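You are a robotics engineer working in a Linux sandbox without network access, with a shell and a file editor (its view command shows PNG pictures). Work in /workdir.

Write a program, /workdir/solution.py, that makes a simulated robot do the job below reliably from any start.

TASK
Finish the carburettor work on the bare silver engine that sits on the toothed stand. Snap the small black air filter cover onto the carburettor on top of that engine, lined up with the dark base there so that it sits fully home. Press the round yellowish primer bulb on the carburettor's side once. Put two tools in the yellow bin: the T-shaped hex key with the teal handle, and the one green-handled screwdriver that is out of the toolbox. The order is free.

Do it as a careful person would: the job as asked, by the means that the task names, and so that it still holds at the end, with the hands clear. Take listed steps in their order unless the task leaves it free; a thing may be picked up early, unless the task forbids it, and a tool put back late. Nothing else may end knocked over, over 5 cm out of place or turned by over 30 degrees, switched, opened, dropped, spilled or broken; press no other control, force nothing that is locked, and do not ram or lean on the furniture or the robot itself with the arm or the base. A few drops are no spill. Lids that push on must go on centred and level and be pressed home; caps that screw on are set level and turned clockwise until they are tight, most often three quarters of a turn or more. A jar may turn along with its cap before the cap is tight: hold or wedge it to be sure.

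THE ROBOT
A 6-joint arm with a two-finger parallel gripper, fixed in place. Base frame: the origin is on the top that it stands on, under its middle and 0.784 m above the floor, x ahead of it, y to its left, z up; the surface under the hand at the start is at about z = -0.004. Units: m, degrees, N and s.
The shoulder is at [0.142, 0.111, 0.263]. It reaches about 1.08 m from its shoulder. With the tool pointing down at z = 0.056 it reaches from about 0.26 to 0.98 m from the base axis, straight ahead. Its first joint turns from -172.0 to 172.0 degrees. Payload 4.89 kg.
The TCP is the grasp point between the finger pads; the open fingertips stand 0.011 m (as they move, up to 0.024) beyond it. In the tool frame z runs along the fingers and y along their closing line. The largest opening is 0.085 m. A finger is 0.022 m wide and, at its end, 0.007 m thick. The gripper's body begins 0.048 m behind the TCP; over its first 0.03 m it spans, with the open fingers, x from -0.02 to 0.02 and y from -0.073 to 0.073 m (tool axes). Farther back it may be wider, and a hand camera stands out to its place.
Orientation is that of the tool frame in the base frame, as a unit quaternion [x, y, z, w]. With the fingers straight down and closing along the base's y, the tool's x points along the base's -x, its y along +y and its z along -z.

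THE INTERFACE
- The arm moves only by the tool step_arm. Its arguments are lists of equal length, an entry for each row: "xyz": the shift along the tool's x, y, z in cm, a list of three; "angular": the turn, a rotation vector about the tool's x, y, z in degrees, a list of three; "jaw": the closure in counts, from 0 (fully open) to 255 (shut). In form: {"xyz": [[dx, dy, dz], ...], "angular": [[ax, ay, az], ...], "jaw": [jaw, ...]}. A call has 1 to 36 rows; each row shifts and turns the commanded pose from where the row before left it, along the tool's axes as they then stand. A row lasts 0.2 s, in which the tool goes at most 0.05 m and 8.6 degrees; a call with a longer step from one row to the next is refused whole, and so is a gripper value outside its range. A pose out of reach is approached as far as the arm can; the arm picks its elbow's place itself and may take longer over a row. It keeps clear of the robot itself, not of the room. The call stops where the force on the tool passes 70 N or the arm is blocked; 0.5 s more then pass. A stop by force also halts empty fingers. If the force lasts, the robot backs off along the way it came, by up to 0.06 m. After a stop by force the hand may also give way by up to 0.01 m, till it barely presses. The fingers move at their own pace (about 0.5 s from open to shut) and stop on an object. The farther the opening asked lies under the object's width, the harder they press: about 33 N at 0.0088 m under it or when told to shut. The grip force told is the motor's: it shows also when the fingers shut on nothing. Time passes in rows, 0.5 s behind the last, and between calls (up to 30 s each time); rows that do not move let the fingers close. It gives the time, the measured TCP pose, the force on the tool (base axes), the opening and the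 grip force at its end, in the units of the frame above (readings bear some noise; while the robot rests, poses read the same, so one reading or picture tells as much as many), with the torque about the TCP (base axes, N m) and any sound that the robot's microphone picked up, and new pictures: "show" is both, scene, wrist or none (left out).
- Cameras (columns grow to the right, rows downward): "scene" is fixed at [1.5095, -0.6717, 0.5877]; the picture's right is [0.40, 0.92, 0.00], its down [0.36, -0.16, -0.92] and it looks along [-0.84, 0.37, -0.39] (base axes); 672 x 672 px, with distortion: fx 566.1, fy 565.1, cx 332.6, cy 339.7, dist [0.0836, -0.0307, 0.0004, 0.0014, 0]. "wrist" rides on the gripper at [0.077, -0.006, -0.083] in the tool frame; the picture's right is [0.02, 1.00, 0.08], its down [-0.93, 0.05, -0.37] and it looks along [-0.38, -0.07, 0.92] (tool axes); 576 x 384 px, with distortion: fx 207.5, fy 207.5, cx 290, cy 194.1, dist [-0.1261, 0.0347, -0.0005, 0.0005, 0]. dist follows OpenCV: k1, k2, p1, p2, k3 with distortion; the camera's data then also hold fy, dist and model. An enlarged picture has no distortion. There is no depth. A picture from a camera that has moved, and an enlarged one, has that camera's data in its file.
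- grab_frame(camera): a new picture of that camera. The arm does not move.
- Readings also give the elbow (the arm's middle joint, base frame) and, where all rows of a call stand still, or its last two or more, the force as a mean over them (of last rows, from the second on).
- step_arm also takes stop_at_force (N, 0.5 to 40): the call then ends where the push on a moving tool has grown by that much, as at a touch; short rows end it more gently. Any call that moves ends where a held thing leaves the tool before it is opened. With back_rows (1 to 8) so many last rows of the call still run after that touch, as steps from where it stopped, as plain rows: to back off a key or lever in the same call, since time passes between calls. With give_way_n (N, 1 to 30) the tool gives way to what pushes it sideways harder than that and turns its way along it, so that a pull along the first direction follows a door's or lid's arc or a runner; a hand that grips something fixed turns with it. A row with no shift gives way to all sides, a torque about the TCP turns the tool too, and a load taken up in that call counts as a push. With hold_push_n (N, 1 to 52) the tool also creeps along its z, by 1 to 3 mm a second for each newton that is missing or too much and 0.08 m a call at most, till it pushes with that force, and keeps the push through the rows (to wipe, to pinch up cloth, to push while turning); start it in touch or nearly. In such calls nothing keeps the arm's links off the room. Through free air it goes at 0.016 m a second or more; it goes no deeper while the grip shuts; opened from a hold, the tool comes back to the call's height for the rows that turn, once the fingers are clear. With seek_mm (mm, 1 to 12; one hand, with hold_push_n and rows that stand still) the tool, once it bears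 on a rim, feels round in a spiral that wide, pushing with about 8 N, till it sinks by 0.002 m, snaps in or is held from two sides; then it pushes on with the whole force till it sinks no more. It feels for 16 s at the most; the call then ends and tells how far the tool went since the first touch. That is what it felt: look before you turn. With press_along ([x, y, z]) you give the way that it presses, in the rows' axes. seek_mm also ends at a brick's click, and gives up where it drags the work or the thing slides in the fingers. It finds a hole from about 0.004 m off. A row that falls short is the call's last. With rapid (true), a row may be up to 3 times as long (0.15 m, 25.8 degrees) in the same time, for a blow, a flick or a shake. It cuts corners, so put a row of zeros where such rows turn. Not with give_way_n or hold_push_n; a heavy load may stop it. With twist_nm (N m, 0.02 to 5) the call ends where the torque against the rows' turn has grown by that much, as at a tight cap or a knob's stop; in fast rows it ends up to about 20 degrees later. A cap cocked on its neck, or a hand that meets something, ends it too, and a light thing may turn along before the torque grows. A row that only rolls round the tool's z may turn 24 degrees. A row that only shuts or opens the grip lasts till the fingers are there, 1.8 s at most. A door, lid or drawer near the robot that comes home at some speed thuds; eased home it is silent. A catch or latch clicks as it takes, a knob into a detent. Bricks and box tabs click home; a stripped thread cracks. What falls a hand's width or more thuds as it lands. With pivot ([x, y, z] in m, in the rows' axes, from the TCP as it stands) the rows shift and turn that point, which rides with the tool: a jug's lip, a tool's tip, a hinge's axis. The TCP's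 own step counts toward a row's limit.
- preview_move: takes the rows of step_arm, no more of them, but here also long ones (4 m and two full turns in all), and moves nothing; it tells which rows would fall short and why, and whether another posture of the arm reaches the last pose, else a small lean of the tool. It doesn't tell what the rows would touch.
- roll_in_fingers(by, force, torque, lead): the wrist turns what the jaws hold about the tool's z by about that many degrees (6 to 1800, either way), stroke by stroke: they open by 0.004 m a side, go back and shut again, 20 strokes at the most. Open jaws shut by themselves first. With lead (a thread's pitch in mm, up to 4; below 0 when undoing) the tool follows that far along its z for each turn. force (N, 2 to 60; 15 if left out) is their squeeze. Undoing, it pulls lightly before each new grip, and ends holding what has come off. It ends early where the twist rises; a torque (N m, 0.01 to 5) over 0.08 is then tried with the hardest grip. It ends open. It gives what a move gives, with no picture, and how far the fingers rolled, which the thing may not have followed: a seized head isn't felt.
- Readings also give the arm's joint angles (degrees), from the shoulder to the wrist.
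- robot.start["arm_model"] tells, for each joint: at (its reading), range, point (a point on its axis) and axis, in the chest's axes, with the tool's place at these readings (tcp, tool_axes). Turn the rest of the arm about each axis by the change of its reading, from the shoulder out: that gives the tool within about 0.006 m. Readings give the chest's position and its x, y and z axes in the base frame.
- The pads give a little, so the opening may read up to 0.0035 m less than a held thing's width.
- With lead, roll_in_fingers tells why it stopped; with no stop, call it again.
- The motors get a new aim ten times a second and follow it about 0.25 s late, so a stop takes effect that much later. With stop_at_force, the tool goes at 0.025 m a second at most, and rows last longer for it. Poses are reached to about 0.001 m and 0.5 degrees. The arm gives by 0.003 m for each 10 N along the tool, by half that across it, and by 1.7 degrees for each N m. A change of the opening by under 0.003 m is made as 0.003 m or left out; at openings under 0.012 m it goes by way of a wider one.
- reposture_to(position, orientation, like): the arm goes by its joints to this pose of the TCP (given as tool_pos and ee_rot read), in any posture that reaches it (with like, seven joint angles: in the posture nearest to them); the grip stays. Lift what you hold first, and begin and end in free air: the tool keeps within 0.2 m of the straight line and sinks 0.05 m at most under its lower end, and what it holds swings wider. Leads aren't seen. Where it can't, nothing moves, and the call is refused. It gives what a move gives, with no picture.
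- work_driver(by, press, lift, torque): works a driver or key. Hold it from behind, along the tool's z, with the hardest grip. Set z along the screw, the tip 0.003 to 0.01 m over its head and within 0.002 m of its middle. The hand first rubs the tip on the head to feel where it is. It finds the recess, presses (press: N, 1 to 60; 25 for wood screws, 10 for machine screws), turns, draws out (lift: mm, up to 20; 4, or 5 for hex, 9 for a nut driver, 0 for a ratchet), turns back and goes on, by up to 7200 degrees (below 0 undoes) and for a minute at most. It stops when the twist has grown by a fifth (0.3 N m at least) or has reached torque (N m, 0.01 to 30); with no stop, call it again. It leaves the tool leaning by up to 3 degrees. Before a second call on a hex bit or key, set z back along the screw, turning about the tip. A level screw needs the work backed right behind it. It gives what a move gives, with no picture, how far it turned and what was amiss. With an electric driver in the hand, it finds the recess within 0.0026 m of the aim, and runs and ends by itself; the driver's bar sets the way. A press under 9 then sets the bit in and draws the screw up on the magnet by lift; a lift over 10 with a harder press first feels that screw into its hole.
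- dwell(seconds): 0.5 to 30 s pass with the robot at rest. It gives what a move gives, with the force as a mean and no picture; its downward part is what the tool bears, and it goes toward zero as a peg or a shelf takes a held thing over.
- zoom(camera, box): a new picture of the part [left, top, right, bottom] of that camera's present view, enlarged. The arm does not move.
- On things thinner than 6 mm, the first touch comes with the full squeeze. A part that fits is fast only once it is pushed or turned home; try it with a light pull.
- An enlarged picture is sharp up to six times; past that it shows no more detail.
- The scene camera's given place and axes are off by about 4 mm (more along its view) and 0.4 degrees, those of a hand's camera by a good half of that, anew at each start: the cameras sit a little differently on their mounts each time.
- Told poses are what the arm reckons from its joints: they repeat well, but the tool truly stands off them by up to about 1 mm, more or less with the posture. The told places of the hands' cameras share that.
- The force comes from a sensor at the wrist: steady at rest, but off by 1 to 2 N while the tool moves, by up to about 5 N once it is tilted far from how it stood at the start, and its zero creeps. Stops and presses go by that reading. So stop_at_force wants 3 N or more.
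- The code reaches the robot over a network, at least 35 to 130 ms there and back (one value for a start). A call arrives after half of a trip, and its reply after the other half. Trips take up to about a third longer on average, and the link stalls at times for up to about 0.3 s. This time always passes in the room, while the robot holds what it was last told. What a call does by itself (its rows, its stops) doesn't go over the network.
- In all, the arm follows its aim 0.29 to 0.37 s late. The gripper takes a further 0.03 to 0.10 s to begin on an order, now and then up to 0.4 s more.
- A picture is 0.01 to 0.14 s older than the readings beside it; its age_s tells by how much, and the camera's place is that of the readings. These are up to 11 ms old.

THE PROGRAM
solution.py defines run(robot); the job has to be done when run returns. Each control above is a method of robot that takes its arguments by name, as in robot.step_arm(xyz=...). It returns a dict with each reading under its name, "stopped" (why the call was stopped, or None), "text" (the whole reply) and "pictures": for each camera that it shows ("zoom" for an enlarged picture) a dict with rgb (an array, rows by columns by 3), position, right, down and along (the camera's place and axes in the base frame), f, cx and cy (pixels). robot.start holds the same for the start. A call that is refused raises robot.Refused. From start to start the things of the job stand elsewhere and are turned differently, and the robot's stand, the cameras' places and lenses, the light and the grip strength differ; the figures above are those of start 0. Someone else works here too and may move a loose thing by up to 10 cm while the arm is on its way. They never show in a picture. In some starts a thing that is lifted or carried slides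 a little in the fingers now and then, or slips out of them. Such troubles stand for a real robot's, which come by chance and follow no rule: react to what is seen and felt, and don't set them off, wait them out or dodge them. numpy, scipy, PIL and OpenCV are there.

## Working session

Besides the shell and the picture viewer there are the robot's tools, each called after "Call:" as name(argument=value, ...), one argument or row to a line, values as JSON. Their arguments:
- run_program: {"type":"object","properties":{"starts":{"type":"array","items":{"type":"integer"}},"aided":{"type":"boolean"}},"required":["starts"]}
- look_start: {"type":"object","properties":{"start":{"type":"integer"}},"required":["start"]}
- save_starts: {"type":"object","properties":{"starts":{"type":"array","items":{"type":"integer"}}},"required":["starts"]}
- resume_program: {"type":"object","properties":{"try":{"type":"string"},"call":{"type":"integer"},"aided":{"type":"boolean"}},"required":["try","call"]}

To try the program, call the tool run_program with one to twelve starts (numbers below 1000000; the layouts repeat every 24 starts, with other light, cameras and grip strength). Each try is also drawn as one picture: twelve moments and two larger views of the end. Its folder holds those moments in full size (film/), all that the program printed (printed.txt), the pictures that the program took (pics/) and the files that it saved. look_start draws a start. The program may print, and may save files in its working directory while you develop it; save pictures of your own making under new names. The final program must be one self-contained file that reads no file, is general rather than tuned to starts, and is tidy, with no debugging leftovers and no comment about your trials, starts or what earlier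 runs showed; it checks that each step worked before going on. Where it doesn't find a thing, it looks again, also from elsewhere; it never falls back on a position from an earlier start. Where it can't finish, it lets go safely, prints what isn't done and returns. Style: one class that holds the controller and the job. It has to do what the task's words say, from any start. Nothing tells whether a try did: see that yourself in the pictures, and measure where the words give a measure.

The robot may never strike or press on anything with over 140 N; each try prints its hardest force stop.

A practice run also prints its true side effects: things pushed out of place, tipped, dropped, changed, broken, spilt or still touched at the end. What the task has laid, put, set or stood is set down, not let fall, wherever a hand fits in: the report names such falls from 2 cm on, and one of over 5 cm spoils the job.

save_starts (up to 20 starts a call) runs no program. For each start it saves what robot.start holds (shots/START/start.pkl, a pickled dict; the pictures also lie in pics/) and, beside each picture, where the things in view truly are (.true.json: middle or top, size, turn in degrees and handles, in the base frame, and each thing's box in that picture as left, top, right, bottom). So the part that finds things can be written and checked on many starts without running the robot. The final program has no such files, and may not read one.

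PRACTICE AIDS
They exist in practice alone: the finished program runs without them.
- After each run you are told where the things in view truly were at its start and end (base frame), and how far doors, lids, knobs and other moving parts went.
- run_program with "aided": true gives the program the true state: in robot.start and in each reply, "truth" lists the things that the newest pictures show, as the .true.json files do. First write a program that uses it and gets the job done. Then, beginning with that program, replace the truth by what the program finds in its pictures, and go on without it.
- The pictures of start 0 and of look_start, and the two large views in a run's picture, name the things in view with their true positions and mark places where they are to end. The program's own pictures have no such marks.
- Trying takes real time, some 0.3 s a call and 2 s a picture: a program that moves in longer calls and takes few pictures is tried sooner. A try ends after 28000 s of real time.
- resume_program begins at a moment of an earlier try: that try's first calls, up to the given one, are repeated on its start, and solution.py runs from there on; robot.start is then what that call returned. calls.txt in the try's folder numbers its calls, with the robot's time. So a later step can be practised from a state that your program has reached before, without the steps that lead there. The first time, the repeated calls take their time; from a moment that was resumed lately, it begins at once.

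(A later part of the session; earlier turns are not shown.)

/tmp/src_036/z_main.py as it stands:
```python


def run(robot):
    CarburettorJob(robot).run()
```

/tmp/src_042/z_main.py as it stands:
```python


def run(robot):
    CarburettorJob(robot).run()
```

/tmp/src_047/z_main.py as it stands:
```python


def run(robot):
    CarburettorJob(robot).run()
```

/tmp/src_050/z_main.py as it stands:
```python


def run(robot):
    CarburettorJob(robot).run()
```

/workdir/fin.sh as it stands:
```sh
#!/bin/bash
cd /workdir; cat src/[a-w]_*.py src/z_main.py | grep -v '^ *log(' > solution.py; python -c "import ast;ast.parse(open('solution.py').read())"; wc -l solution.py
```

```bash
cd /workdir && ./fin.sh && awk 'length>120' solution.py | wc -l; grep -n "log(\|pkl\|open(\|truth\|start [0-9]" solution.py; sed -n 1,450p solution.py
```

```text
1571 solution.py
0
209:    tone = cv2.GaussianBlur(np.log(rgb + np.float32(20)), (0, 0), grain)
307:        misfit = np.hypot(*(np.log(np.sqrt(12 * abs(spread[::-1]) + 1e-9) / kind.patch[:2]) * [1.5, 1]))
"""Carburettor job: primer bulb pressed, two tools put into the yellow bin, air filter cover snapped on.

The hand's camera maps the bench in stereo, and each thing is located by fitting a model of its edges to a close-up.
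Grips and ways are planned with a model of the arm, so that they keep clear of all that is on the map.
A thing's pose is x, y, z and yaw; the tool's pose is a position and a matrix of its axes.
"""
from itertools import islice
from types import SimpleNamespace

import cv2
import numpy as np
from scipy import ndimage
from scipy.optimize import least_squares, minimize
from scipy.spatial import Delaunay, cKDTree
from scipy.spatial.transform import Rotation

MM = 0.001
UP = np.array([0.0, 0.0, 1.0])
FLAT = np.array([1.0, 1.0, 0.0])
HOVER = 0.07  # height over a grip from which the last look is taken
SNUG = 0.005  # how much the fingers stay open for the last of the way down to a thing
RELEASE = 0.012  # how much the fingers open to let go
MAST = np.array([-0.089, -0.166])  # the robot's own mast; the arm's links stay 0.06 m from its axis
STATIONS = np.radians(np.arange(-115, 81, 30))  # bearings at which the bench is scanned
JOINT_SWEEP = np.array([0.8, 0.8, 0.5, 0.3, 0.25, 0.1])  # how far the hand moves for a radian of each joint


# ---------------------------------------------------------------- geometry

def unit(v):
    """Vectors scaled to length one."""
    return v / np.linalg.norm(v, axis=-1, keepdims=True)


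def turn(vector):
    """Rotation matrix of a rotation vector."""
    return Rotation.from_rotvec(vector).as_matrix()


def about_z(angle):
    """Rotation matrix of a turn about the vertical."""
    return turn(np.multiply.outer(angle, UP))


def hand_axes(yaw, pitch=0.0, roll=0.0):
    """Fingers down and the tool's x along yaw; then leaned about the tool's x and y."""
    return about_z(yaw) @ turn(np.multiply.outer(np.pi + roll, [1, 0, 0])) @ turn(np.multiply.outer(pitch, [0, 1, 0]))


def apart(a, b):
    """Distance as seen from above."""
    return np.hypot(a[..., 0] - b[..., 0], a[..., 1] - b[..., 1])


def heading(v):
    """Direction as seen from above."""
    return np.arctan2(v[..., 1], v[..., 0])


def along_line(corners, step):
    """Evenly spaced points on a polyline."""
    corners = np.asarray(corners, float)
    run = np.r_[0, np.cumsum(np.linalg.norm(np.diff(corners, axis=0), axis=1))]
    at = np.linspace(0, run[-1], max(2, int(run[-1] / step) + 1))
    return np.stack([np.interp(at, run, column) for column in corners.T], axis=1)


def tip_reach(opening):
    """How far the fingertips stand beyond the TCP at this opening."""
    return np.interp(opening / MM, [0, 18, 31, 45, 58, 72, 85], [23.4, 23.7, 22.9, 21.2, 18.9, 15, 10.5]) * MM


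# ---------------------------------------------------------------- pictures

def make_view(picture):
    """A picture without lens distortion, with its camera's data and a mask of the pixels that are open to view."""
    rgb = np.ascontiguousarray(picture["rgb"], np.uint8)
    f, centre = picture["f"], np.array([picture["cx"], picture["cy"]])
    if picture.get("dist") is not None:
        lens = np.array([[f, 0, centre[0]], [0, picture.get("fy", f), centre[1]], [0, 0, 1]])
        plain = np.array([[f, 0, centre[0]], [0, f, centre[1]], [0, 0, 1]])
        rgb = cv2.undistort(rgb, lens, np.array(picture["dist"], float), None, plain)
    axes = np.array([picture["right"], picture["down"], picture["along"]], float).T
    return SimpleNamespace(rgb=rgb, f=f, centre=centre, pos=np.array(picture["position"], float), axes=axes,
                           open=np.ones(rgb.shape[:2], np.uint8))


def remounted(view, mount):
    """The view with its camera shifted by mount[:3] and turned by mount[3:], in its own axes."""
    pos, axes = view.pos + view.axes @ mount[:3], view.axes @ turn(mount[3:])
    return SimpleNamespace(**{**vars(view), "pos": pos, "axes": axes})


def coloured(rgb, colour):
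    """Which pixels have a colour; that is a list of shades, each a range of hue and a least saturation."""
    hue, saturation, value = cv2.split(cv2.cvtColor(rgb.astype(np.float32), cv2.COLOR_RGB2HSV))
    shades = [(hue > low) & (hue < high) & (saturation > least) for low, high, least in colour]
    return np.any(shades, axis=0) & (saturation * value > 11)


def project(view, points):
    """The pixels at which points appear."""
    local = (points - view.pos) @ view.axes
    return view.f * local[..., :2] / np.maximum(local[..., 2:], 1e-3) + view.centre


def rays(view, pixels):
    """The directions in which pixels look, each to a depth of one."""
    flat = (np.asarray(pixels, float) - view.centre) / view.f
    return np.concatenate([flat, np.ones_like(flat[..., :1])], -1) @ view.axes.T


def on_level(view, pixels, height):
    """Where the pixels' rays meet a level plane."""
    ray = rays(view, pixels)
    return view.pos + ray * (height - view.pos[2]) / np.minimum(ray[..., 2:], -1e-3)


def sample(image, pixels, order=cv2.INTER_LINEAR):
    """The image at a 2-D array of pixel positions; zero outside it."""
    return cv2.remap(image, np.clip(pixels, -9, 9999).astype(np.float32), None, order)


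def stereo(left, right):
    """A depth picture (zero where unknown) from two views a few centimetres apart, with its points."""
    base = right.pos - left.pos
    x = unit(base)
    y = unit(np.cross(left.axes[:, 2], x))
    scan = SimpleNamespace(f=left.f, centre=left.centre, pos=left.pos, axes=np.stack([x, y, np.cross(x, y)], 1))
    rows, columns = np.indices(left.open.shape)
    ray = rays(scan, np.stack([columns, rows], -1))
    seen = [project(view, view.pos + ray) for view in (left, right)]
    images = [np.pad(sample(view.rgb, at), ((0, 0), (80, 0), (0, 0))) for view, at in zip((left, right), seen)]
    matcher = cv2.StereoSGBM_create(0, 80, 5, P1=300, P2=1500, disp12MaxDiff=1, preFilterCap=63, uniquenessRatio=20,
                                    speckleWindowSize=80, speckleRange=1, mode=cv2.STEREO_SGBM_MODE_HH)
    shift = matcher.compute(*images)[:, 80:] / 16
    free = [sample(view.open, at, cv2.INTER_NEAREST) > 0 for view, at in zip((left, right), seen)]
    matches = np.clip(columns - shift, 0, columns).astype(int)
    good = (shift > 4) & (columns > shift + 2) & free[0] & free[1][rows, matches]
    good &= ndimage.maximum_filter(shift, 3) - ndimage.minimum_filter(np.where(good, shift, 99), 3) < 1.5
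    scan.depth = np.where(good, left.f * np.linalg.norm(base) / np.maximum(shift, 1), 0).astype(np.float32)
    scan.nearest = ndimage.minimum_filter(np.where(good, scan.depth, 9), 3) % 9
    scan.points = thinned(left.pos + ray[good] * scan.depth[good, None], 0.008, 3)
    scan.noise = 0.008 + 0.07 * ((scan.points - scan.pos) @ scan.axes[:, 2]) ** 2
    return scan


def thinned(points, cell, least=1):
    """The mean point of each cell that holds at least so many points."""
    keys = (np.floor(points / cell).astype(np.int64) + 4096) @ [2 ** 26, 2 ** 13, 1]
    _, index, count = np.unique(keys, return_inverse=True, return_counts=True)
    means = np.stack([np.bincount(index, column) for column in points.T], -1) / count[:, None]
    return means[count >= least]


def agreed(points, scans):
    """The points that the scans confirm rather than see through; near scans count most."""
    votes = np.zeros(len(points))
    for scan in scans:
        depth = (points - scan.pos) @ scan.axes[:, 2]
        pixels = np.round(project(scan, points)).astype(int)
        within = (depth > 0.1) & (pixels >= 0).all(1) & (pixels < scan.depth.shape[::-1]).all(1)
        column, row = pixels[within].T
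        depth = depth[within]
        slack = 0.008 + 0.07 * depth ** 2
        met, passed = abs(scan.depth[row, column] - depth) < slack, scan.nearest[row, column] > depth + 1.5 * slack
        votes[within] += (met - 1.5 * passed) / np.maximum(depth, 0.3) ** 2
    return points[votes > 0]


def standing(scans, table):
    """The points of what stands on the bench."""
    everything, noise = np.vstack([scan.points for scan in scans]), np.hstack([scan.noise for scan in scans])
    points = agreed(thinned(everything[(everything[:, 2] > table + noise) & (noise < 0.15)], 0.007), scans)
    near = cKDTree(everything[:, :2]).query(points[:, :2], 16)[1]
    raised = np.average(everything[near, 2] > table + 0.01, weights=noise[near] ** -2, axis=1)
    return points[(raised > 0.7) | (points[:, 2] > table + 0.05)]


# ---------------------------------------------------------------- edge models

def loop(discs, z):
    """The closed outline round some discs (x, y, radius) at a height."""
    discs = np.array(discs, float)
    ways = about_z(np.linspace(0, 2 * np.pi, 97))[:, :2, 0]
    outer = discs[np.argmax(ways @ discs[:, :2].T + discs[:, 2], axis=1)]
    return np.c_[outer[:, :2] + outer[:, 2:] * ways, np.full(len(ways), z)]


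def frame(left, right, near, far, radius, z):
    """A rectangle with rounded corners."""
    return loop([(x, y, radius) for x in (left + radius, right - radius) for y in (near + radius, far - radius)], z)


def edges(lines, step=2.0):
    """Polylines in millimetres as short pieces (start, end) in metres."""
    runs = [along_line(line, step) * MM for line in lines]
    return np.concatenate([np.stack([run[:-1], run[1:]], 1) for run in runs])


def placed(model, pose):
    """Model points set at x, y, z and yaw."""
    cos, sin = np.cos(pose[3]), np.sin(pose[3])
    return model @ np.array([[cos, sin, 0], [-sin, cos, 0], [0, 0, 1]]) + pose[:3]


def edge_field(rgb, grain):
    """Edges as vectors at twice their angle, evened out over strong and weak contrast."""
    tone = cv2.GaussianBlur(np.log(rgb + np.float32(20)), (0, 0), grain)
    slope = (cv2.Sobel(tone, -1, 0, 1) - 1j * cv2.Sobel(tone, -1, 1, 0)) * grain / 8
    doubled = (slope * slope).mean(-1)
    power = abs(doubled)
    doubled /= np.sqrt((power + 1e-9) * (cv2.GaussianBlur(power, (0, 0), 4 * grain) + 0.012 ** 2))
    return np.dstack([doubled.real, doubled.imag]).astype(np.float32)


def edge_support(view, field, pieces):
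    """For each piece, how well the picture shows an edge along it."""
    ends = project(view, pieces)
    angle = 2 * heading(ends[:, 1] - ends[:, 0])
    seen = sample(field, ends.mean(1)[None])[0]
    return seen[:, 0] * np.cos(angle) + seen[:, 1] * np.sin(angle)


def climb(merit, start, steps):
    """The nearby values with the greatest merit, and that merit."""
    simplex = np.vstack([np.zeros(len(start)), np.eye(len(start))])
    best = minimize(lambda v: -merit(start + v * steps), simplex[0], method="Nelder-Mead",
                    options=dict(initial_simplex=simplex, xatol=0.03, fatol=1e-3, adaptive=True))
    return start + best.x * steps, -best.fun


def visible_edges(shape, view, place):
    """A shape's marks and the outline of its convex solids, as the view shows them."""
    seen = [project(view, place(solid * MM)).astype(np.float32) for solid in shape.solids]
    hulls = [cv2.convexHull(corners, returnPoints=False).ravel() for corners in seen]
    pieces = [shape.marks]
    for solid, hull in zip(shape.solids, hulls):
        outline = edges([solid[np.r_[hull, hull[0]]]], shape.step)
        middles = project(view, place(outline.mean(1))).tolist()
        depth = [[cv2.pointPolygonTest(corners[other], at, True) for at in middles]
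                 for corners, other in zip(seen, hulls)]
        pieces.append(outline[np.max(depth, axis=0) < 0.6])
    pieces = np.concatenate(pieces)
    return pieces[sample(view.open, project(view, place(pieces.mean(1)))[None], cv2.INTER_NEAREST)[0] > 0]


def fit_edges(views, shape, place, values, steps, blurs):
    """Fit place(points, values) of a shape to the edges in the views, from coarse to fine (blurs in mm)."""
    def support(v):
        return np.hstack([edge_support(view, field, place(pieces, v)) for view, field, pieces in terms]).mean()

    merit = 0.0
    for blur in np.multiply(blurs, MM):
        terms = []
        for view in views:
            pieces = visible_edges(shape, view, lambda points: place(points, values))
            if len(pieces) > 20:
                grain = blur * view.f / np.linalg.norm(place(pieces, values).mean((0, 1)) - view.pos)
                terms.append((view, edge_field(view.rgb, max(0.7, grain)), pieces))
        if not terms:
            return values, 0.0
        values, merit = climb(support, values, np.multiply(steps, blur))
    return values, merit


def fit_lying(view, shape, guess, blurs):
    """The pose of a shape on the level of a guess, and its merit."""
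    values, merit = fit_edges([view], shape, lambda points, v: placed(points, np.insert(v, 2, guess[2])),
                              guess[[0, 1, 3]], [1, 1, 20], blurs)
    return np.insert(values, 2, guess[2]), merit


def search_edges(views, pieces, around, reach, cell):
    """Poses of a flat edge model on the level of a point and within reach of it, the best first."""
    size = int(np.linalg.norm(pieces[..., :2], axis=-1).max() / cell) + 2
    half = int(reach / cell) + size
    grid = around + cell * np.dstack([*np.mgrid[-half:half + 1, -half:half + 1][::-1], np.zeros([2 * half + 1] * 2)])
    field, weight = 0, 0.01
    for view in views:
        pixels = project(view, grid + pieces[..., 2].mean() * UP)
        soft = cv2.GaussianBlur(view.rgb, (0, 0), 0.4 * cell * view.f / np.linalg.norm(around - view.pos))
        free = cv2.erode(sample(view.open, pixels, cv2.INTER_NEAREST), np.ones((7, 7)))[..., None]
        field, weight = field + edge_field(sample(soft, pixels), 0.9) * free, weight + free
    field = cv2.GaussianBlur(field / weight ** 0.75, (0, 0), 0.7).astype(np.float32)
    merit = yaws = np.full([2 * (half - size) + 1] * 2, -1.0)
    for yaw in np.radians(np.arange(0, 360, 3 if size > 30 else 6)):
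        ends = placed(pieces, np.array([0, 0, 0, yaw]))
        column, row = np.round(ends.mean(1)[:, :2] / cell + size).astype(int).T
        angle = 2 * heading(ends[:, 1] - ends[:, 0])
        stencil = np.zeros((2 * size + 1, 2 * size + 1, 2), np.float32)
        np.add.at(stencil, (row, column), np.c_[np.cos(angle), np.sin(angle)] / len(pieces))
        match = cv2.matchTemplate(field, stencil, cv2.TM_CCORR)
        merit, yaws = np.maximum(merit, match), np.where(match > merit, yaw, yaws)
    peaks = np.argwhere((merit == ndimage.maximum_filter(merit, size)) & (merit > 0.1))
    peaks = sorted(map(tuple, peaks), key=lambda peak: -merit[peak])
    return [np.r_[grid[row + size, column + size], yaws[row, column]] for row, column in peaks[:8]]


def patches(view, kind, table):
    """Patches of a thing's colour and about its size, as (misfit, pose on the bench)."""
    mask = (coloured(view.rgb, kind.colour) * view.open).astype(np.uint8)
    _, labels, stats, _ = cv2.connectedComponentsWithStats(cv2.morphologyEx(mask, cv2.MORPH_CLOSE, np.ones((3, 3))))
    for label in np.flatnonzero(stats[1:, cv2.CC_STAT_AREA] >= 20) + 1:
        points = on_level(view, np.argwhere(labels == label)[:, ::-1], table + kind.patch[2])[:, :2]
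        spread, axes = np.linalg.eigh(np.cov(points.T))
        misfit = np.hypot(*(np.log(np.sqrt(12 * abs(spread[::-1]) + 1e-9) / kind.patch[:2]) * [1.5, 1]))
        if misfit < 0.9:
            yield misfit, np.r_[points.mean(0), table, heading(axes[:, 0])]


# ---------------------------------------------------------------- the things
# Each is drawn in its own frame, in millimetres.
#   marks, solids: the edges and convex bodies that a camera sees of it; plan: its edges as seen from straight above
#   colour, patch: the shades of its coloured part, and that part's length, width and height (m); handle: points on it
#   balls, walls: the room that it takes
#   grips: x, y, the tool's heading in degrees, the width between the fingers and a cost
#   cant: by how many degrees the hand may lean along the closing line; top: where a fingertip can bear on it

def profile(half, z):
    """Both sides of an outline that is mirrored about the x axis."""
    return edges([[(x, side * y, z) for x, y in half] for side in (1, -1)])


def block(*values):
    """All combinations of the values, one in each row."""
    return np.stack(np.meshgrid(*values, indexing="ij"), -1).reshape(-1, len(values)).astype(float)


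SCREWS_AND_HOLES = SimpleNamespace(solids=[], marks=edges([
    loop([(4.6, 4.9, 4.5)], 0.4), loop([(21.6, 28.9, 4.5)], 0.4), loop([(13, 17, 5.6)], -1.5),
    frame(-6.3, 4.6, -33.6, -27.6, 0.5, -1), frame(11.8, 21.5, -29.6, -24.6, 0.5, -1)]))
BASE = SimpleNamespace(
    name="carburettor", height=288 * MM, solids=[],
    marks=np.concatenate([SCREWS_AND_HOLES.marks, edges([
        loop([(-18, -27, 11), (18, -27, 11), (18, 27, 11), (9.3, 18.6, 19), (-11.2, -0.2, 17.6)], 1),
        loop([(13, 17, 7.9)], -2)])]))
ENGINE = MM * np.vstack([  # points on carburettor, wire, spark plug, engine and stand, in the frame of the base
    block(np.linspace(-30, 30, 7), np.linspace(-39, 39, 9), (2, -20)), block((-25, 42), range(-40, 41, 10), (-22, -42)),
    along_line([(-18, 73, -48), (-70, 62, -51), (-107, 42, -65), (-123, 20, -88), (-117, -14, -117),
                (-144, -23, -125)], 8),
    along_line([(21, 70, -99), (21, 115, -99)], 8),
    *[along_line(frame(-62, 66, -86, 74, 4, z), 15) for z in range(-55, -150, -25)],
    *[along_line(loop([(20, 4, 88)], z), 15) for z in range(-150, -280, -25)]])
BULB_TIP = np.array([49.8, 16.8, -22]) * MM
BULB_STROKE = 6 * MM
SEAT = np.array([0, 0, 2 * MM, np.pi])  # the cover's pose on its base

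COVER_PLAN = np.array([(side * x, y, 3) for x, y in [(28.5, 37.6), (26, 4), (17, -38.2)] for side in (1, -1)])
COVER = SimpleNamespace(
    name="air filter cover", step=2,
    marks=edges([loop([(0, -17.9, 3.6)], 31.3),
                 2.3 * about_z(np.radians(range(0, 361, 60)))[..., 0] + (0, -17.9, 31.3)], 0.7),
    solids=[np.vstack([loop(COVER_PLAN, 0), loop(COVER_PLAN, 11.2), loop(COVER_PLAN - [0, 0, 2], 13.2)])[::3],
            np.vstack([frame(-18, 18, -41.2, 38.8, 3, 13.4), frame(-18, 18, -23, 38.8, 3, 24.3),
                       frame(-16, 16, -23, 36.8, 1, 26.3)])[::3]],
    plan=edges([loop(COVER_PLAN, 10), loop([(0, -18.5, 7)], 25), *[[(x, -15, 22), (x, 36, 22)] for x in (-17, 17)]]),
    balls=np.array([(side * x, y, 12, 12) for x, y in [(21, 31), (19, 16), (17, 1), (13, -15), (10, -31)]
                    for side in (1, -1)]),
    grips=[(0, 8, 90, 60, 0), (0, 1, 90, 59, 0.3), (0, -5, 90, 58, 0.8)], cant=0, top=(0, 4, 26))

UPTURNED_COVER = SimpleNamespace(solids=[], marks=edges([loop(COVER_PLAN - [0, 0, 1], 26.3), loop([(0, -17.9, 7)], 3)]))

GREEN_OR_TEAL = [(95, 208, 0.2)]  # in the light of the yellow bin the two handles look alike
KEY = SimpleNamespace(
    name="hex key", colour=[(152, 208, 0.2)], patch=(0.072, 0.028, 0.009), solids=[],
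    marks=profile([(-76, 0), (-76, 32), (-71, 40), (-60, 39), (-57, 33), (-53, 11), (-49, 5.5), (-42, 4.5), (-42, 2.2),
                   (75, 2.2), (75, 0)], 8),
    handle=block((-70, -62), range(-30, 31, 5), [9]),
    balls=np.vstack([block((-68, -63), range(-32, 33, 16), [9], [9]), block(range(-48, 73, 12), [0], [8], [5])]),
    grips=[(-28, 0, 0, 4, 0), (-66, 22, 90, 20, 0.6), (-66, -22, 90, 20, 0.6), (20, 0, 0, 4, 0.7), (58, 0, 0, 4, 1.1)],
    cant=16, top=(-66, 0, 17))

DRIVER = SimpleNamespace(
    name="screwdriver", colour=[(105, 162, 0.27)], patch=(0.058, 0.016, 0.009), solids=[],
    marks=profile([(-67, 0), (-66, 5), (-59, 9), (-22, 9), (-16, 6.5), (-11, 8.5), (-5, 8.5), (-1, 5), (-1, 2.4),
                   (66, 2.4), (66, 0)], 8),
    handle=block(range(-58, -5, 4), (-4, 4), [8]),
    balls=np.vstack([block(range(-58, -7, 10), [0], [9], [9]), block(range(4, 65, 12), [0], [8], [4])]),
    grips=[(-35, 0, 0, 17, 0), (20, 0, 0, 4, 0.7), (45, 0, 0, 4, 1.1)], cant=16, top=(-35, 0, 18))

BIN = SimpleNamespace(
    name="yellow bin", colour=[(35, 66, 0.42), (29, 66, 0.6)], patch=(0.25, 0.17, 0.085),
    size=np.array([150, 240, 125]) * MM, floor=3 * MM, marks=np.zeros((0, 2, 3)), step=6, cant=32,
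    solids=[wall * (1 - 0.04 * FLAT * (1 - wall[:, 2:] / 125)) for wall in (
        block((-75, 75), (-120, 120), (0, 70)), block((-75, 75), (110, 120), (0, 125)),
        block((-75, -66), (-120, 120), (0, 125)), block((66, 75), (-120, 120), (0, 125)))],
    walls=np.vstack([block((-72, 72), np.linspace(-117, 117, 36), np.linspace(8, 124, 18)),
                     block(np.linspace(-72, 72, 22), [117], np.linspace(8, 124, 18)),
                     block(np.linspace(-72, 72, 22), [-115], np.linspace(8, 70, 10)),
                     block((-65, 65), [-117], np.linspace(70, 124, 9)), block(np.linspace(-66, 66, 20), [107], [108])]))


def fit_base(view, guess):
    """The pose of the cover's base, and its merit. The rim comes in last, since it has several edges side by side."""
    ray = np.r_[unit(view.pos - guess[:3]), 0]
    rough = [fit_edges([view], SCREWS_AND_HOLES, placed, guess + nearer * MM * ray, [1, 1, 3, 25], [1.2, 0.5])[0]
             for nearer in range(-20, 21, 10)]
    return max((fit_edges([view], BASE, placed, pose, [1, 1, 3, 25], [0.35]) for pose in rough), key=lambda fit: fit[1])


def yellow_depth(view, guess):
    """For each pixel, how far (m) it lies inside the outline of a yellow patch; glare within one counts as yellow."""
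    mask = np.uint8(coloured(view.rgb, BIN.colour))
    outlines = cv2.findContours(mask, cv2.RETR_EXTERNAL, cv2.CHAIN_APPROX_SIMPLE)[0]
    outlines = [line for line in outlines if cv2.contourArea(line) > 300]
    hull = cv2.drawContours(0 * mask, [cv2.convexHull(line) for line in outlines], -1, 1, cv2.FILLED)
    mask = cv2.drawContours(0 * mask, outlines, -1, 1, cv2.FILLED)
    glare = coloured(view.rgb, [(40, 75, 0.12)]) & (view.rgb[..., 1] > 200) | (view.rgb[..., 1] > 245) & (hull > 0)
    mask = np.uint8(ndimage.binary_fill_holes(mask | glare & cv2.dilate(hull, np.ones((7, 7)))))
    inside, outside = (cv2.distanceTransform(part, cv2.DIST_L2, 5) for part in (mask, 1 - mask))
    pixel = float(np.linalg.norm(guess[:3] + 0.1 * UP - view.pos) / view.f)
    return cv2.GaussianBlur(inside - outside + 0.5 - mask, (0, 0), 0.8) * pixel


def fit_bin(views, scan, guess, size, give):
    """The bin's pose and size (free to differ by a share), and how well its outline and the scan of its rim fit."""
    depths = [yellow_depth(view, guess) for view in views]

    def place(points, v):
        return placed(points * np.exp(v[3:]) * size / BIN.size, np.r_[v[:2], guess[2], v[2]])

    def misses(v, outlines):
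        off = [ndimage.map_coordinates(depth, project(view, place(outline, v)).T[::-1], order=1, mode="nearest")
               for view, depth, outline in zip(views, depths, outlines)]
        return np.hstack([*off, np.tile(v[3:] / give * 0.6 * MM, 8)])

    fits = []
    limit = np.repeat([np.inf, 2.2 * give], 3)
    for flip in np.radians([0, 90, 180, 270]):
        v = np.r_[guess[:2], guess[3] + flip, 0, 0, 0]
        for tolerance in (10, 4, 2, 1):
            outlines = [visible_edges(BIN, view, lambda points: place(points, v)).mean(1) for view in views]
            fit = least_squares(misses, v, args=(outlines,), loss="cauchy", f_scale=tolerance * MM,
                                x_scale=[1, 1, 10, 10, 10, 10], bounds=(-limit, limit), max_nfev=20)
            v = fit.x
        rim = cKDTree(scan.points).query(place(BIN.walls[BIN.walls[:, 2] > 100] * MM, v))[0] < 0.025
        off = np.r_[fit.fun[:sum(map(len, outlines))], 1]
        fits.append((np.exp(-(off / 0.005) ** 2).mean() + 0.5 * rim.mean(), v))
    merit, v = max(fits, key=lambda fit: fit[0])
    return np.r_[v[:2], guess[2], v[2]], np.exp(v[3:]) * size, merit


class CarburettorJob:
    """Controller and job. A step that goes wrong raises RuntimeError, a thing that is not found LookupError."""

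    def __init__(self, robot):
        self.robot = robot
        self.clicked = self.snapped = self.upturned = False
        self.read(robot.start)
```

```bash
cd /workdir && sed -n 450,900p solution.py
```

```text
        self.read(robot.start)
        self.pos, self.rot = self.true_pos, self.true_rot  # the commanded pose; the true one is as measured
        self.free_force = self.force
        self.opening = 0.085
        self.table = 0.0
        self.held = None
        self.barred = []  # postures in which the arm met something
        self.doubted = np.zeros(4)  # the pose that a last look failed to confirm
        self.poses, self.known, self.sources = {}, {}, {}  # by name: pose, points taken up, where it was picked up
        self.bin_size = self.bin_home = self.base_view = None
        self.room = self.explained = np.zeros((0, 3))
        self.tree = cKDTree(self.room)
        self.measure_arm(robot.start)
        self.set_up_cameras(robot.start["pictures"])

    # ------------------------------------------------------------ arm model

    def measure_arm(self, start):
        """Take the lengths and sideways offsets of the links from the robot's own description."""
        model = start["arm_model"]
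        point, left = np.array(model["point"]), np.array(model["axis"][1])
        self.shoulder = point[0] + start["chest position"]
        self.offsets = (point - point[0]) @ left
        flat = point - np.outer(self.offsets, left)
        self.upper, self.fore = np.linalg.norm(flat[3] - flat[1]), np.linalg.norm(flat[4] - flat[3])
        self.hand = point[5, 2] - model["tcp"][2]
        self.link = np.linalg.norm((point[6] - point[5])[:2])

    def joints(self, pos, rot):
        """Pan, lift, bend, pitch, swing and roll for tool poses; NaN where they are out of reach."""
        z = rot[..., 2]
        wrist = pos - self.hand * z - self.shoulder
        with np.errstate(invalid="ignore"):
            pan = heading(wrist) - np.arcsin(self.offsets[5] / np.hypot(wrist[..., 0], wrist[..., 1]))
            out = np.stack([np.cos(pan), np.sin(pan), 0 * pan], -1)
            left = np.cross(UP, out)
            link = unit(np.cross(z, left))
            end = wrist - self.link * link
            u, v = np.sum(end * out, -1), end[..., 2]
            bend = np.arccos((u * u + v * v - self.upper ** 2 - self.fore ** 2) / (2 * self.upper * self.fore))
        lift = np.arctan2(v, u) + np.arctan2(self.fore * np.sin(bend), self.upper + self.fore * np.cos(bend))
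        pitch = np.arctan2(link[..., 2], np.sum(link * out, -1))
        swing = np.arcsin(np.sum(z * left, -1))
        roll = np.arctan2(np.sum(rot[..., 1] * link, -1), -np.sum(rot[..., 0] * link, -1))
        return np.stack([pan, lift, bend, pitch, swing, roll], -1)

    def in_range(self, q):
        """Which postures lie well within the joints' ranges and away from those that went wrong."""
        pan, _, bend, _, _, roll = np.moveaxis(np.degrees(q), -1, 0)
        spare = np.min([pan + 145, 70 - pan, bend - 14, 156 - bend, 168 - abs(roll)], axis=0)
        allowed = spare > (-3 if self.held else 0)  # a hold that was planned at a limit still has to do
        for barred in self.barred:
            allowed &= np.linalg.norm((q - barred) * JOINT_SWEEP, axis=-1) > 0.02
        return allowed

    def posture(self, q):
        """Tool position and axes, elbow, forearm's end and the arm's left for joint values."""
        pan, lift, bend, pitch, swing, roll = np.moveaxis(q[..., None], -2, 0)
        out = np.concatenate([np.cos(pan), np.sin(pan), 0 * pan], -1)
        left = np.cross(UP, out)

        def raised(angle):
            return np.cos(angle) * out + np.sin(angle) * UP

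        elbow = self.shoulder + self.upper * raised(lift)
        end = elbow + self.fore * raised(lift - bend)
        link = raised(pitch)
        z = np.cos(swing) * raised(pitch - np.pi / 2) + np.sin(swing) * left
        x = -np.cos(roll) * link - np.sin(roll) * np.cross(z, link)
        pos = end + self.offsets[5] * left + self.link * link + self.hand * z
        return pos, np.stack([x, np.cross(z, x), z], -1), elbow, end, left

    def arm_balls(self, q):
        """Centres and radii of balls that cover the arm's links."""
        pos, rot, elbow, end, left = self.posture(q)
        upper, fore, wrist = (self.offsets[i] * left for i in (1, 3, 5))
        neck = pos - self.hand * rot[..., 2]
        housing = elbow + 0.05 * (self.shoulder - elbow)
        links = [((self.shoulder + elbow) / 2 + upper, housing + upper, 0.076, 6),
                 (housing + 0.7 * upper, housing + 1.33 * upper, 0.08, 4),
                 (elbow + fore, elbow + upper, 0.06, 5),
                 (elbow + fore, elbow + 0.14 * (end - elbow) + fore, 0.06, 3),
                 (elbow + fore, end + fore, 0.042, 16),
                 (end - 2 * fore, end + wrist, 0.056, 5),
                 (end + wrist, neck, 0.058, 3),
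                 (neck, pos - 0.125 * rot[..., 2], 0.043, 6)]
        centres = np.concatenate([np.linspace(a, b, n, axis=-2) for a, b, _, n in links], -2)
        return centres, np.concatenate([[radius] * n for _, _, radius, n in links])

    def hand_balls(self, opening):
        """Balls (x, y, z, radius in the tool frame) that cover the gripper and its camera."""
        half, tip = opening / 2 / MM, tip_reach(opening) / MM
        knuckle = np.interp(half, [0, 17, 43], [54, 59, 62]), np.interp(half, [0, 17, 43], [-68, -76, -90])
        side = [(x, half + 6, tip - back, 7) for x in (-5, 5) for back in (7, 19, 31)]
        side += [(0, half + 8, tip - 46, 15), (0, 22, -68, 21), (0, 22, -90, 22), (-41, 7, -95, 15), (-41, 7, -112, 15)]
        side += [(0, y, z, 8) for y, z in np.linspace((half + 24, tip - 50), knuckle, 6)]
        side += [(24, 14, -115, 15), (-24, 14, -115, 15)]
        side = np.array(side) * MM
        camera = self.eye - 0.018 * self.eye_axes[:, 2]
        return np.vstack([side, side * [1, -1, 1, 1], [*camera, 0.022], [0.052, 0, -0.118, 0.012]])

    def body(self, opening=None, hold=None):
        """Balls that cover the hand and what it holds."""
        hold = hold or self.held
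        balls = self.hand_balls(self.width if opening is None else opening)
        if hold is None:
            return balls
        return np.vstack([balls, np.c_[hold.pos + hold.balls[:, :3] @ hold.rot.T, hold.balls[:, 3]]])

    def gap(self, centres, radii):
        """Least free distance (up to 4 cm) between each set of balls and the obstacles."""
        distance = self.tree.query(centres, distance_upper_bound=0.04 + np.max(radii))[0]
        return np.minimum((distance - radii).min(-1), 0.04)

    def clearance(self, q, balls, passing=False):
        """Free distance round the arm and round balls that ride with the tool; -1 for postures that won't do."""
        result = np.full(q.shape[:-1], -1.0)
        ok = self.in_range(q) | passing
        pos, rot = self.posture(q[ok])[:2]
        hand = pos[:, None] + balls[:, :3] @ rot.swapaxes(1, 2)
        arm, radii = self.arm_balls(q[ok])
        over_table = (arm[..., 2] - radii).min(-1) - self.table
        off_mast = (apart(arm, MAST) - radii).min(-1) - 0.06
        off_column = (apart(hand, self.shoulder) - balls[:, 3]).min(-1) - 0.1
        off_things = np.minimum(self.gap(hand, balls[:, 3]), self.gap(arm, radii + 0.009))
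        result[ok] = np.min([off_things, over_table, off_mast, off_column], axis=0)
        return result

    def rank(self, pos, rot, cost, balls, way, wanted=0.012, least=0.0, count=1):
        """The cheapest poses that are clear, also along a way from them: their indices and costs with crowding."""
        way = np.broadcast_to(way, pos.shape)
        order = np.flatnonzero(self.in_range(self.joints(pos, rot)) & self.in_range(self.joints(pos + way, rot)))
        order = order[np.argsort(cost[order], kind="stable")]
        total = np.full(len(pos), np.inf)
        for first in range(0, len(order), 600):
            live = order[first:first + 600]
            if np.sum(total < cost[live[0]]) >= count:
                break
            free = np.full(len(live), wanted)
            for share in np.linspace(0, 1, 2 + int(np.linalg.norm(way[live], axis=1).max() / 0.025)):
                free = np.minimum(free, self.clearance(self.joints(pos[live] + share * way[live], rot[live]), balls))
                live, free = live[free > least], free[free > least]
            total[live] = cost[live] + (1 - free / wanted) ** 2
        best = np.argsort(total)[:min(count, np.isfinite(total).sum())]
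        return best, total[best]

    # ------------------------------------------------------------ moving

    def read(self, reply):
        """Keep a reply's readings, and listen for the bulb's click and for the cover snapping on or popping off."""
        self.reply = reply
        self.true_pos = np.array(reply["tool_pos"])
        self.true_rot = Rotation.from_quat(reply["ee_rot"]).as_matrix()
        self.force = np.array(reply.get("mean force", reply["contact_force"]))
        self.width = reply["width"]
        heard = str(reply.get("heard"))
        self.clicked |= "click" in heard
        if "snap" in heard or "pop" in heard:
            self.snapped = heard.rfind("snap") > heard.rfind("pop")

    def rows(self, poses):
        """The arguments of step_arm that lead from the commanded pose through these poses."""
        steps = list(zip([(self.pos, self.rot)] + poses, poses))
        jaw = int(np.clip(round(255 - self.opening / 0.085 * 255), 0, 255))
        return dict(xyz=[(100 * a[1].T @ (b[0] - a[0])).tolist() for a, b in steps],
                    angular=[Rotation.from_matrix(a[1].T @ b[1]).as_rotvec(degrees=True).tolist() for a, b in steps],
                    jaw=[jaw] * len(steps))

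    def send(self, poses, **options):
        """Go through the poses, a row each. Returns why the arm stopped, or None."""
        for first in range(0, len(poses), 36):
            part = poses[first:first + 36]
            self.read(self.robot.step_arm(**self.rows(part), **options))
            astray = np.linalg.norm(self.true_pos - part[-1][0]) > 0.008 + 0.0004 * np.linalg.norm(self.force)
            stop = self.reply["stopped"] or astray and "the arm fell short"
            if "leant on" in self.reply["text"] and part[-1][0][2] <= self.pos[2]:
                stop = "the arm touched something"
                self.barred.append(self.joints(self.true_pos, self.true_rot))
            self.pos, self.rot = (self.true_pos, self.true_rot) if stop else part[-1]
            if self.held and self.width < 0.3 * self.held.width:
                name, self.held = self.held.kind.name, None
                self.lose(name)
                raise RuntimeError(f"the {name} slipped out of the fingers")
            if stop:
                return stop
        return None

    def rest(self, rows=2):
        """Stand still for some rows."""
        return self.send([(self.pos, self.rot)] * rows)

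    def set_jaw(self, opening):
        """Drive the fingers to an opening."""
        self.opening = opening
        return self.rest(1)

    def slide(self, pos, rot=None, step=0.02, settle=1, **options):
        """Move the tool along a straight line."""
        twist = Rotation.from_matrix(self.rot.T @ (self.rot if rot is None else rot)).as_rotvec()
        count = int(np.ceil(max(np.linalg.norm(pos - self.pos) / step, np.linalg.norm(twist) / 0.1, 1)))
        shares = list(np.arange(1, count + 1) / count) + [1] * settle
        return self.send([(self.pos + s * (pos - self.pos), self.rot @ turn(s * twist)) for s in shares], **options)

    def press_on(self, way, force, limit, step=1.5 * MM):
        """Edge along a way until it takes so much force. Tells whether it did before the limit."""
        for _ in range(int(limit / step) + 1):
            if (self.free_force - self.force) @ way > force:
                return True
            if self.slide(self.pos + step * way, settle=2):
                break
        return False

    def trim(self, pos, rot):
        """Go to a pose nearby and take out what the servos leave over."""
        self.slide(pos, rot, step=0.01, settle=3)
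        for _ in range(2):
            if np.linalg.norm(pos - self.true_pos) > 0.4 * MM:
                self.slide(self.pos + pos - self.true_pos, settle=3)

    def retreat(self, pos, rot):
        """Where a short straight move from a pose leads, in the freest direction and upward if in doubt."""
        ways = unit(block((-1, 0, 1), (-1, 0, 1), (0.2, 1, 2.5)))
        places = pos + ways[:, None] * np.arange(0, 0.15, 0.02)[:, None]
        q = self.joints(places, np.broadcast_to(rot, (*places.shape, 3)))
        reached = q[..., 2] > 0.2
        free = self.clearance(np.nan_to_num(q), self.body(), passing=True) * reached
        best = np.argmax(np.minimum(free, 30 * free).sum(1) + 0.01 * ways[:, 2])
        return np.vstack([pos, places[best, reached[best]]])[-1]

    def route(self, pos, rot):
        """A way through joint space to a pose: the most direct one that keeps clear, else the clearest; or None."""
        start, goal = self.joints(self.pos, self.rot), self.joints(pos, rot)
        if not self.in_range(goal):
            return None

        def hub(q, height, radius):
            place = self.posture(q)[0]
            out = (place - self.shoulder) * FLAT
            out *= np.clip(np.linalg.norm(out), 0.36, radius) / np.linalg.norm(out)
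            upright = self.joints(self.shoulder * FLAT + out + max(height, place[2]) * UP, hand_axes(0))
            return np.r_[upright[:5], q[5]]

        ways = []
        retreats = [self.joints(self.retreat(*end), end[1]) for end in ((self.pos, self.rot), (pos, rot))]
        for first, last in ((start, goal), np.clip(retreats, -2.96, 2.96)):  # within the range of the roll
            ways.append([start, first, last, goal])
            for height, radius in ((0.25, 0.85), (0.35, 0.82), (0.4, 0.78), (0.4, 0.62), (0.5, 0.7), (0.5, 0.5)):
                a, b = hub(first, height, radius), hub(last, height, radius)
                ways += [[start, first, *via, last, goal] for via in ([a], [b], [a, b])]
        best = (-np.inf, None, 0)
        for way in (way for way in ways if np.isfinite(way).all()):
            q = along_line(np.array(way) * JOINT_SWEEP, 0.012) / JOINT_SWEEP
            free = self.clearance(q, self.body(), passing=True)
            steps = np.arange(len(q))
            wanted = np.minimum.reduce([free[0] + 0.002 * steps, free[-1] + 0.002 * steps[::-1], 0.035 + 0 * steps])
            merit = (free - wanted).min()
            if merit > best[0]:
                best = (merit, q, (free - np.minimum(wanted, 0.003)).min())
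            if merit > -0.002:
                break
        return best[1] if best[2] > -0.004 else None

    def travel(self, pos, rot):
        """Go to a pose round the obstacles."""
        q = self.route(pos, rot)
        if q is None:
            raise RuntimeError("no clear way for the arm")
        places, axes = self.posture(q)[:2]
        turns = Rotation.from_matrix(axes[:-1].swapaxes(1, 2) @ axes[1:]).magnitude()
        cost = np.r_[0, np.cumsum(np.maximum(np.linalg.norm(np.diff(places, axis=0), axis=1) / 0.045, turns / 0.135))]
        count = int(np.ceil(cost[-1])) + 2
        speed = np.minimum(np.minimum(np.arange(1, count + 1), np.arange(count, 0, -1)), 3)
        at = np.cumsum(speed) / speed.sum() * cost[-1]
        poses = list(zip(*self.posture(np.stack([np.interp(at, cost, joint) for joint in q.T], -1))[:2]))
        stop = self.send(poses + 2 * poses[-1:])
        if stop:
            self.barred.append(q[-1])
            raise RuntimeError(f"stopped on the way: {stop}")
        self.free_force = self.force

    # ------------------------------------------------------------ looking

    def set_up_cameras(self, pictures):
        """Note how the hand's camera is said to sit, and guess from both cameras in which direction the work is."""
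        self.lens = pictures["wrist"]
        self.mount = np.zeros(6)
        view, scene = make_view(self.lens), make_view(pictures["scene"])
        self.eye, self.eye_axes = self.rot.T @ (view.pos - self.pos), self.rot.T @ view.axes
        self.views, self.scans = [scene], []
        self.news = {}  # by name: the first view taken since the thing last moved
        watched = on_level(scene, scene.centre, 0.1)
        self.bearing = heading(unit((watched - self.shoulder) * FLAT) + unit((self.pos - self.shoulder) * FLAT))
        self.stations = list(STATIONS)

    def hand_view(self, picture):
        """A view of the hand's camera, with the part that the gripper hides marked."""
        view = make_view(picture)
        riding = SimpleNamespace(f=view.f, centre=view.centre, pos=self.eye, axes=self.eye_axes)
        half, tip = self.width / 2, tip_reach(self.width)
        boxes = [block([-0.022, 0.022], [-0.08, 0.08], [-0.07, -0.048])]
        for side in (1, -1):
            boxes += [block([-0.013, 0.013], side * (half + np.array([-0.002, 0.016])), [tip - 0.04, tip + 0.002]),
                      block([-0.02, 0.02], side * (half + np.array([-0.002, 0.036])), [-0.06, tip - 0.034])]
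        for box in boxes:
            corners = project(remounted(riding, self.mount), box).astype(np.int32)
            cv2.fillConvexPoly(view.open, cv2.convexHull(corners), 0)
        return remounted(view, self.mount)

    def picture(self):
        """A new view of the hand's camera."""
        return self.hand_view(self.robot.grab_frame(camera="wrist")["pictures"]["wrist"])

    def close_up(self, point, half):
        """An enlarged view of what lies round a point."""
        local = ((point[:3] - self.true_pos) @ self.true_rot - self.eye) @ self.eye_axes
        flat = local[:2] / local[2]
        flat *= np.polyval([self.lens["dist"][1], self.lens["dist"][0], 1], flat @ flat)
        size = np.array(self.lens["rgb"].shape[1::-1])
        middle = np.clip(flat * self.lens["f"] + [self.lens["cx"], self.lens["cy"]], 0, size)
        box = np.clip(middle + np.array([[-1], [1]]) * half * self.lens["f"] / local[2], 0, size)
        return self.hand_view(self.robot.zoom(camera="wrist", box=box.astype(int).ravel().tolist())["pictures"]["zoom"])

    def look_at(self, point, distance, yaw=None):
        """Bring the hand's camera over a point, as steeply as the arm can; with a yaw, about that way round."""
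        point = point[:3]
        yaws, lean, side, aim, farther = block(np.radians(range(0, 360, 20)), np.arange(0, 0.9, 0.2), (0, -0.9, 0.9),
                                               (-0.2, 0.1, -0.45), (1, 1.3)).T
        rot = turn(lean[:, None] * about_z(heading(point - self.shoulder) + side - np.pi / 2)[..., 0]) @ hand_axes(yaws)
        sight = unit(rot[..., 2] + aim[:, None] * rot[..., 0])
        pos = point - sight * distance * farther[:, None] - rot @ self.eye
        twist = abs(self.joints(pos, rot)[:, 5] - self.joints(self.pos, self.rot)[5])
        cost = 2 * np.arccos(np.minimum(-sight[:, 2], 0.98)) + lean + 2 * farther
        cost += 9 * abs(aim - 0.1) if self.held else 2 * abs(aim + 0.2)
        cost += 0.1 * twist if yaw is None else np.arccos(np.cos(yaws - yaw))
        cost += 3 * (self.gap(point - sight[:, None] * np.arange(0.08, distance, 0.02)[:, None], 0.02) < 0)
        for best in self.rank(pos, rot, cost, self.body(None if self.held else 0.085), 0, 0.03, 0.01, 4)[0]:
            if self.route(pos[best], rot[best]) is not None:
                self.travel(pos[best], rot[best])
                if not self.held and self.opening < 0.085:
                    self.set_jaw(0.085)
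                return True
        return False

    def scan(self):
        """Two pictures from a few centimetres apart, for the map of the room."""
        step = 0.045 * self.rot @ self.eye_axes[:, 0]
        free = self.clearance(self.joints(self.pos + [step, -step], np.stack([self.rot] * 2)), self.body())
        side = 1 if free[0] >= min(free[1], 0.02) else -1
        pair = [self.picture()]
        self.views.append(pair[0])
        if free.max() > 0.005:
            self.slide(self.pos + side * step, step=0.046, settle=2)
            pair.append(self.picture())
            self.scans.append(stereo(*pair[::side]))
            self.room = standing(self.scans, self.table)
            self.map_obstacles()
        return pair

    def survey(self, around, within):
        """Scan the part of the bench nearest to a bearing that is still unseen. Tells whether there was one."""
        bearing = min(self.stations, key=lambda angle: abs(angle - around), default=np.inf)
        if abs(bearing - around) > within:
            return False
        self.stations.remove(bearing)
        stretch = apart(self.pos, self.shoulder)
        for radius, lean in sorted([(0.45, 0), (0.74, 0.15)], key=lambda at: abs(at[0] - stretch)):
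            pos, rot = self.shoulder * FLAT + about_z(bearing) @ [radius, 0, 0.48], hand_axes(bearing + np.pi, -lean)
            if self.clearance(self.joints(pos, rot)[None], self.body())[0] > 0 and self.route(pos, rot) is not None:
                self.travel(pos, rot)
                self.scan()
        return True

    def note(self, kind, pose):
        """Remember where a thing is, and the points that it takes up."""
        if kind is BIN:
            points = BIN.walls * MM * self.bin_size / BIN.size
            x, y = self.bin_size[:2] / 2 + 0.01
            space = block(np.linspace(-x, x, 16), np.linspace(-y, y, 16), np.arange(0, 0.2, 0.02))
            for name in self.in_bin():
                old, tool = self.poses[BIN.name], self.poses[name]
                move = np.r_[pose[:3], pose[3] - old[3]]
                self.poses[name] = np.r_[placed(tool[:3] - old[:3], move), tool[3] + move[3]]
                self.known[name] = placed(self.known[name] - old[:3], move)
        elif kind is BASE:
            points = ENGINE
            space = np.vstack([ENGINE, block(range(-60, 101, 20), range(-60, 61, 20), range(-30, 71, 20)) * MM])
        else:
            ways = unit(block((-1, 0, 1), (-1, 0, 1), (0.01, 1)))
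            space = points = MM * np.vstack(kind.balls[:, None, :3] + kind.balls[:, None, 3:] * ways)
        self.poses[kind.name], self.known[kind.name] = pose, placed(points, pose)
        self.explained = np.vstack([self.explained, placed(space, pose)])
        self.map_obstacles()

    def lose(self, name):
        """Forget where a thing was; it is to be sought under the hand first."""
        self.known.pop(name, None)
        self.poses[name] = np.r_[self.true_pos[:2], self.table, 0]
        self.news[name], self.stations = len(self.views), list(STATIONS)

    def map_obstacles(self, without=None, speck=12):
        """Obstacles are the things whose shape is known, and the scanned points where none of them has been.

        Clusters of fewer points than speck are taken for wrong matches; what is over the robot's stand is the robot.
        """
        room = self.room[(apart(self.room, self.shoulder) > 0.27) | (self.room[:, 2] < self.table + 0.14)]
        room = room[cKDTree(self.explained).query(room, distance_upper_bound=0.018)[0] > 0.018]
        room = room[cKDTree(room).query(room, [speck], distance_upper_bound=0.04)[0][:, 0] < 0.04]
        moved = without or self.held and self.held.kind
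        skipped = [moved and moved.name] + (self.in_bin() if moved is BIN else [])
        self.tree = cKDTree(np.vstack([room, *(self.known[name] for name in self.known if name not in skipped)]))

    def in_bin(self):
        """The names of the tools that lie in the bin."""
        return [name for name in (KEY.name, DRIVER.name) if name in self.known and self.over_bin(self.poses[name])]

    def over_bin(self, spot):
        """Whether a spot is within the bin's walls, as seen from above."""
        if BIN.name not in self.known:
            return False
        pose = self.poses[BIN.name]
        return (abs((spot[:3] - pose[:3]) @ about_z(pose[3])) < self.bin_size / 2)[:2].all()

    def ground(self, spot, radius):
        """Heights over the bench of the scanned points round a spot."""
        return np.hstack([[], *(scan.points[apart(scan.points, spot) < radius, 2] - self.table for scan in self.scans)])

    def on_bare_bench(self, spot):
        """Whether a thing of the job may lie at a spot: on bare bench, in the bin or on the engine, not in a heap."""
        heights = self.ground(spot, 0.08)
        bare = len(heights) < 20 or np.mean(abs(heights) < 0.014) > 0.35 * np.mean(heights < 0.1)
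        return self.over_bin(spot) or spot[2] > self.table + 0.1 or bare and apart(spot, self.shoulder) > 0.22

    def on_bench(self, points, sure):
        """Which points are within the outline of the scanned bench and of some places that surely are on it."""
        level = np.vstack([scan.points[abs(scan.points[:, 2] - self.table) < 0.015] for scan in self.scans])
        return Delaunay(np.vstack([thinned(level * FLAT, 0.04, 15), sure])[:, :2]).find_simplex(points[..., :2]) >= 0

    def open_spots(self):
        """Poses on the bench in easy reach, headed away from the robot, and how near each is to clutter or an edge."""
        radius, bearing = block(np.arange(0.45, 0.8, 0.04), self.bearing + np.arange(-0.7, 0.71, 0.1)).T
        spots = self.shoulder * FLAT + radius[:, None] * about_z(bearing)[..., 0] + self.table * UP
        flat = [np.mean(np.r_[abs(self.ground(spot, 0.09)) < 0.012, np.zeros(20)]) for spot in spots]
        inland = self.on_bench(spots[:, None] + 0.2 * about_z(np.arange(0, 6.2, 0.4))[..., 0], self.shoulder).mean(1)
        return np.c_[spots, bearing], 2 - inland - flat

    # ------------------------------------------------------------ finding

    def sightings(self, kind):
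        """Places where the pictures so far suggest that a thing is, the likeliest first."""
        last = self.poses.get(kind.name)
        if last is not None:
```

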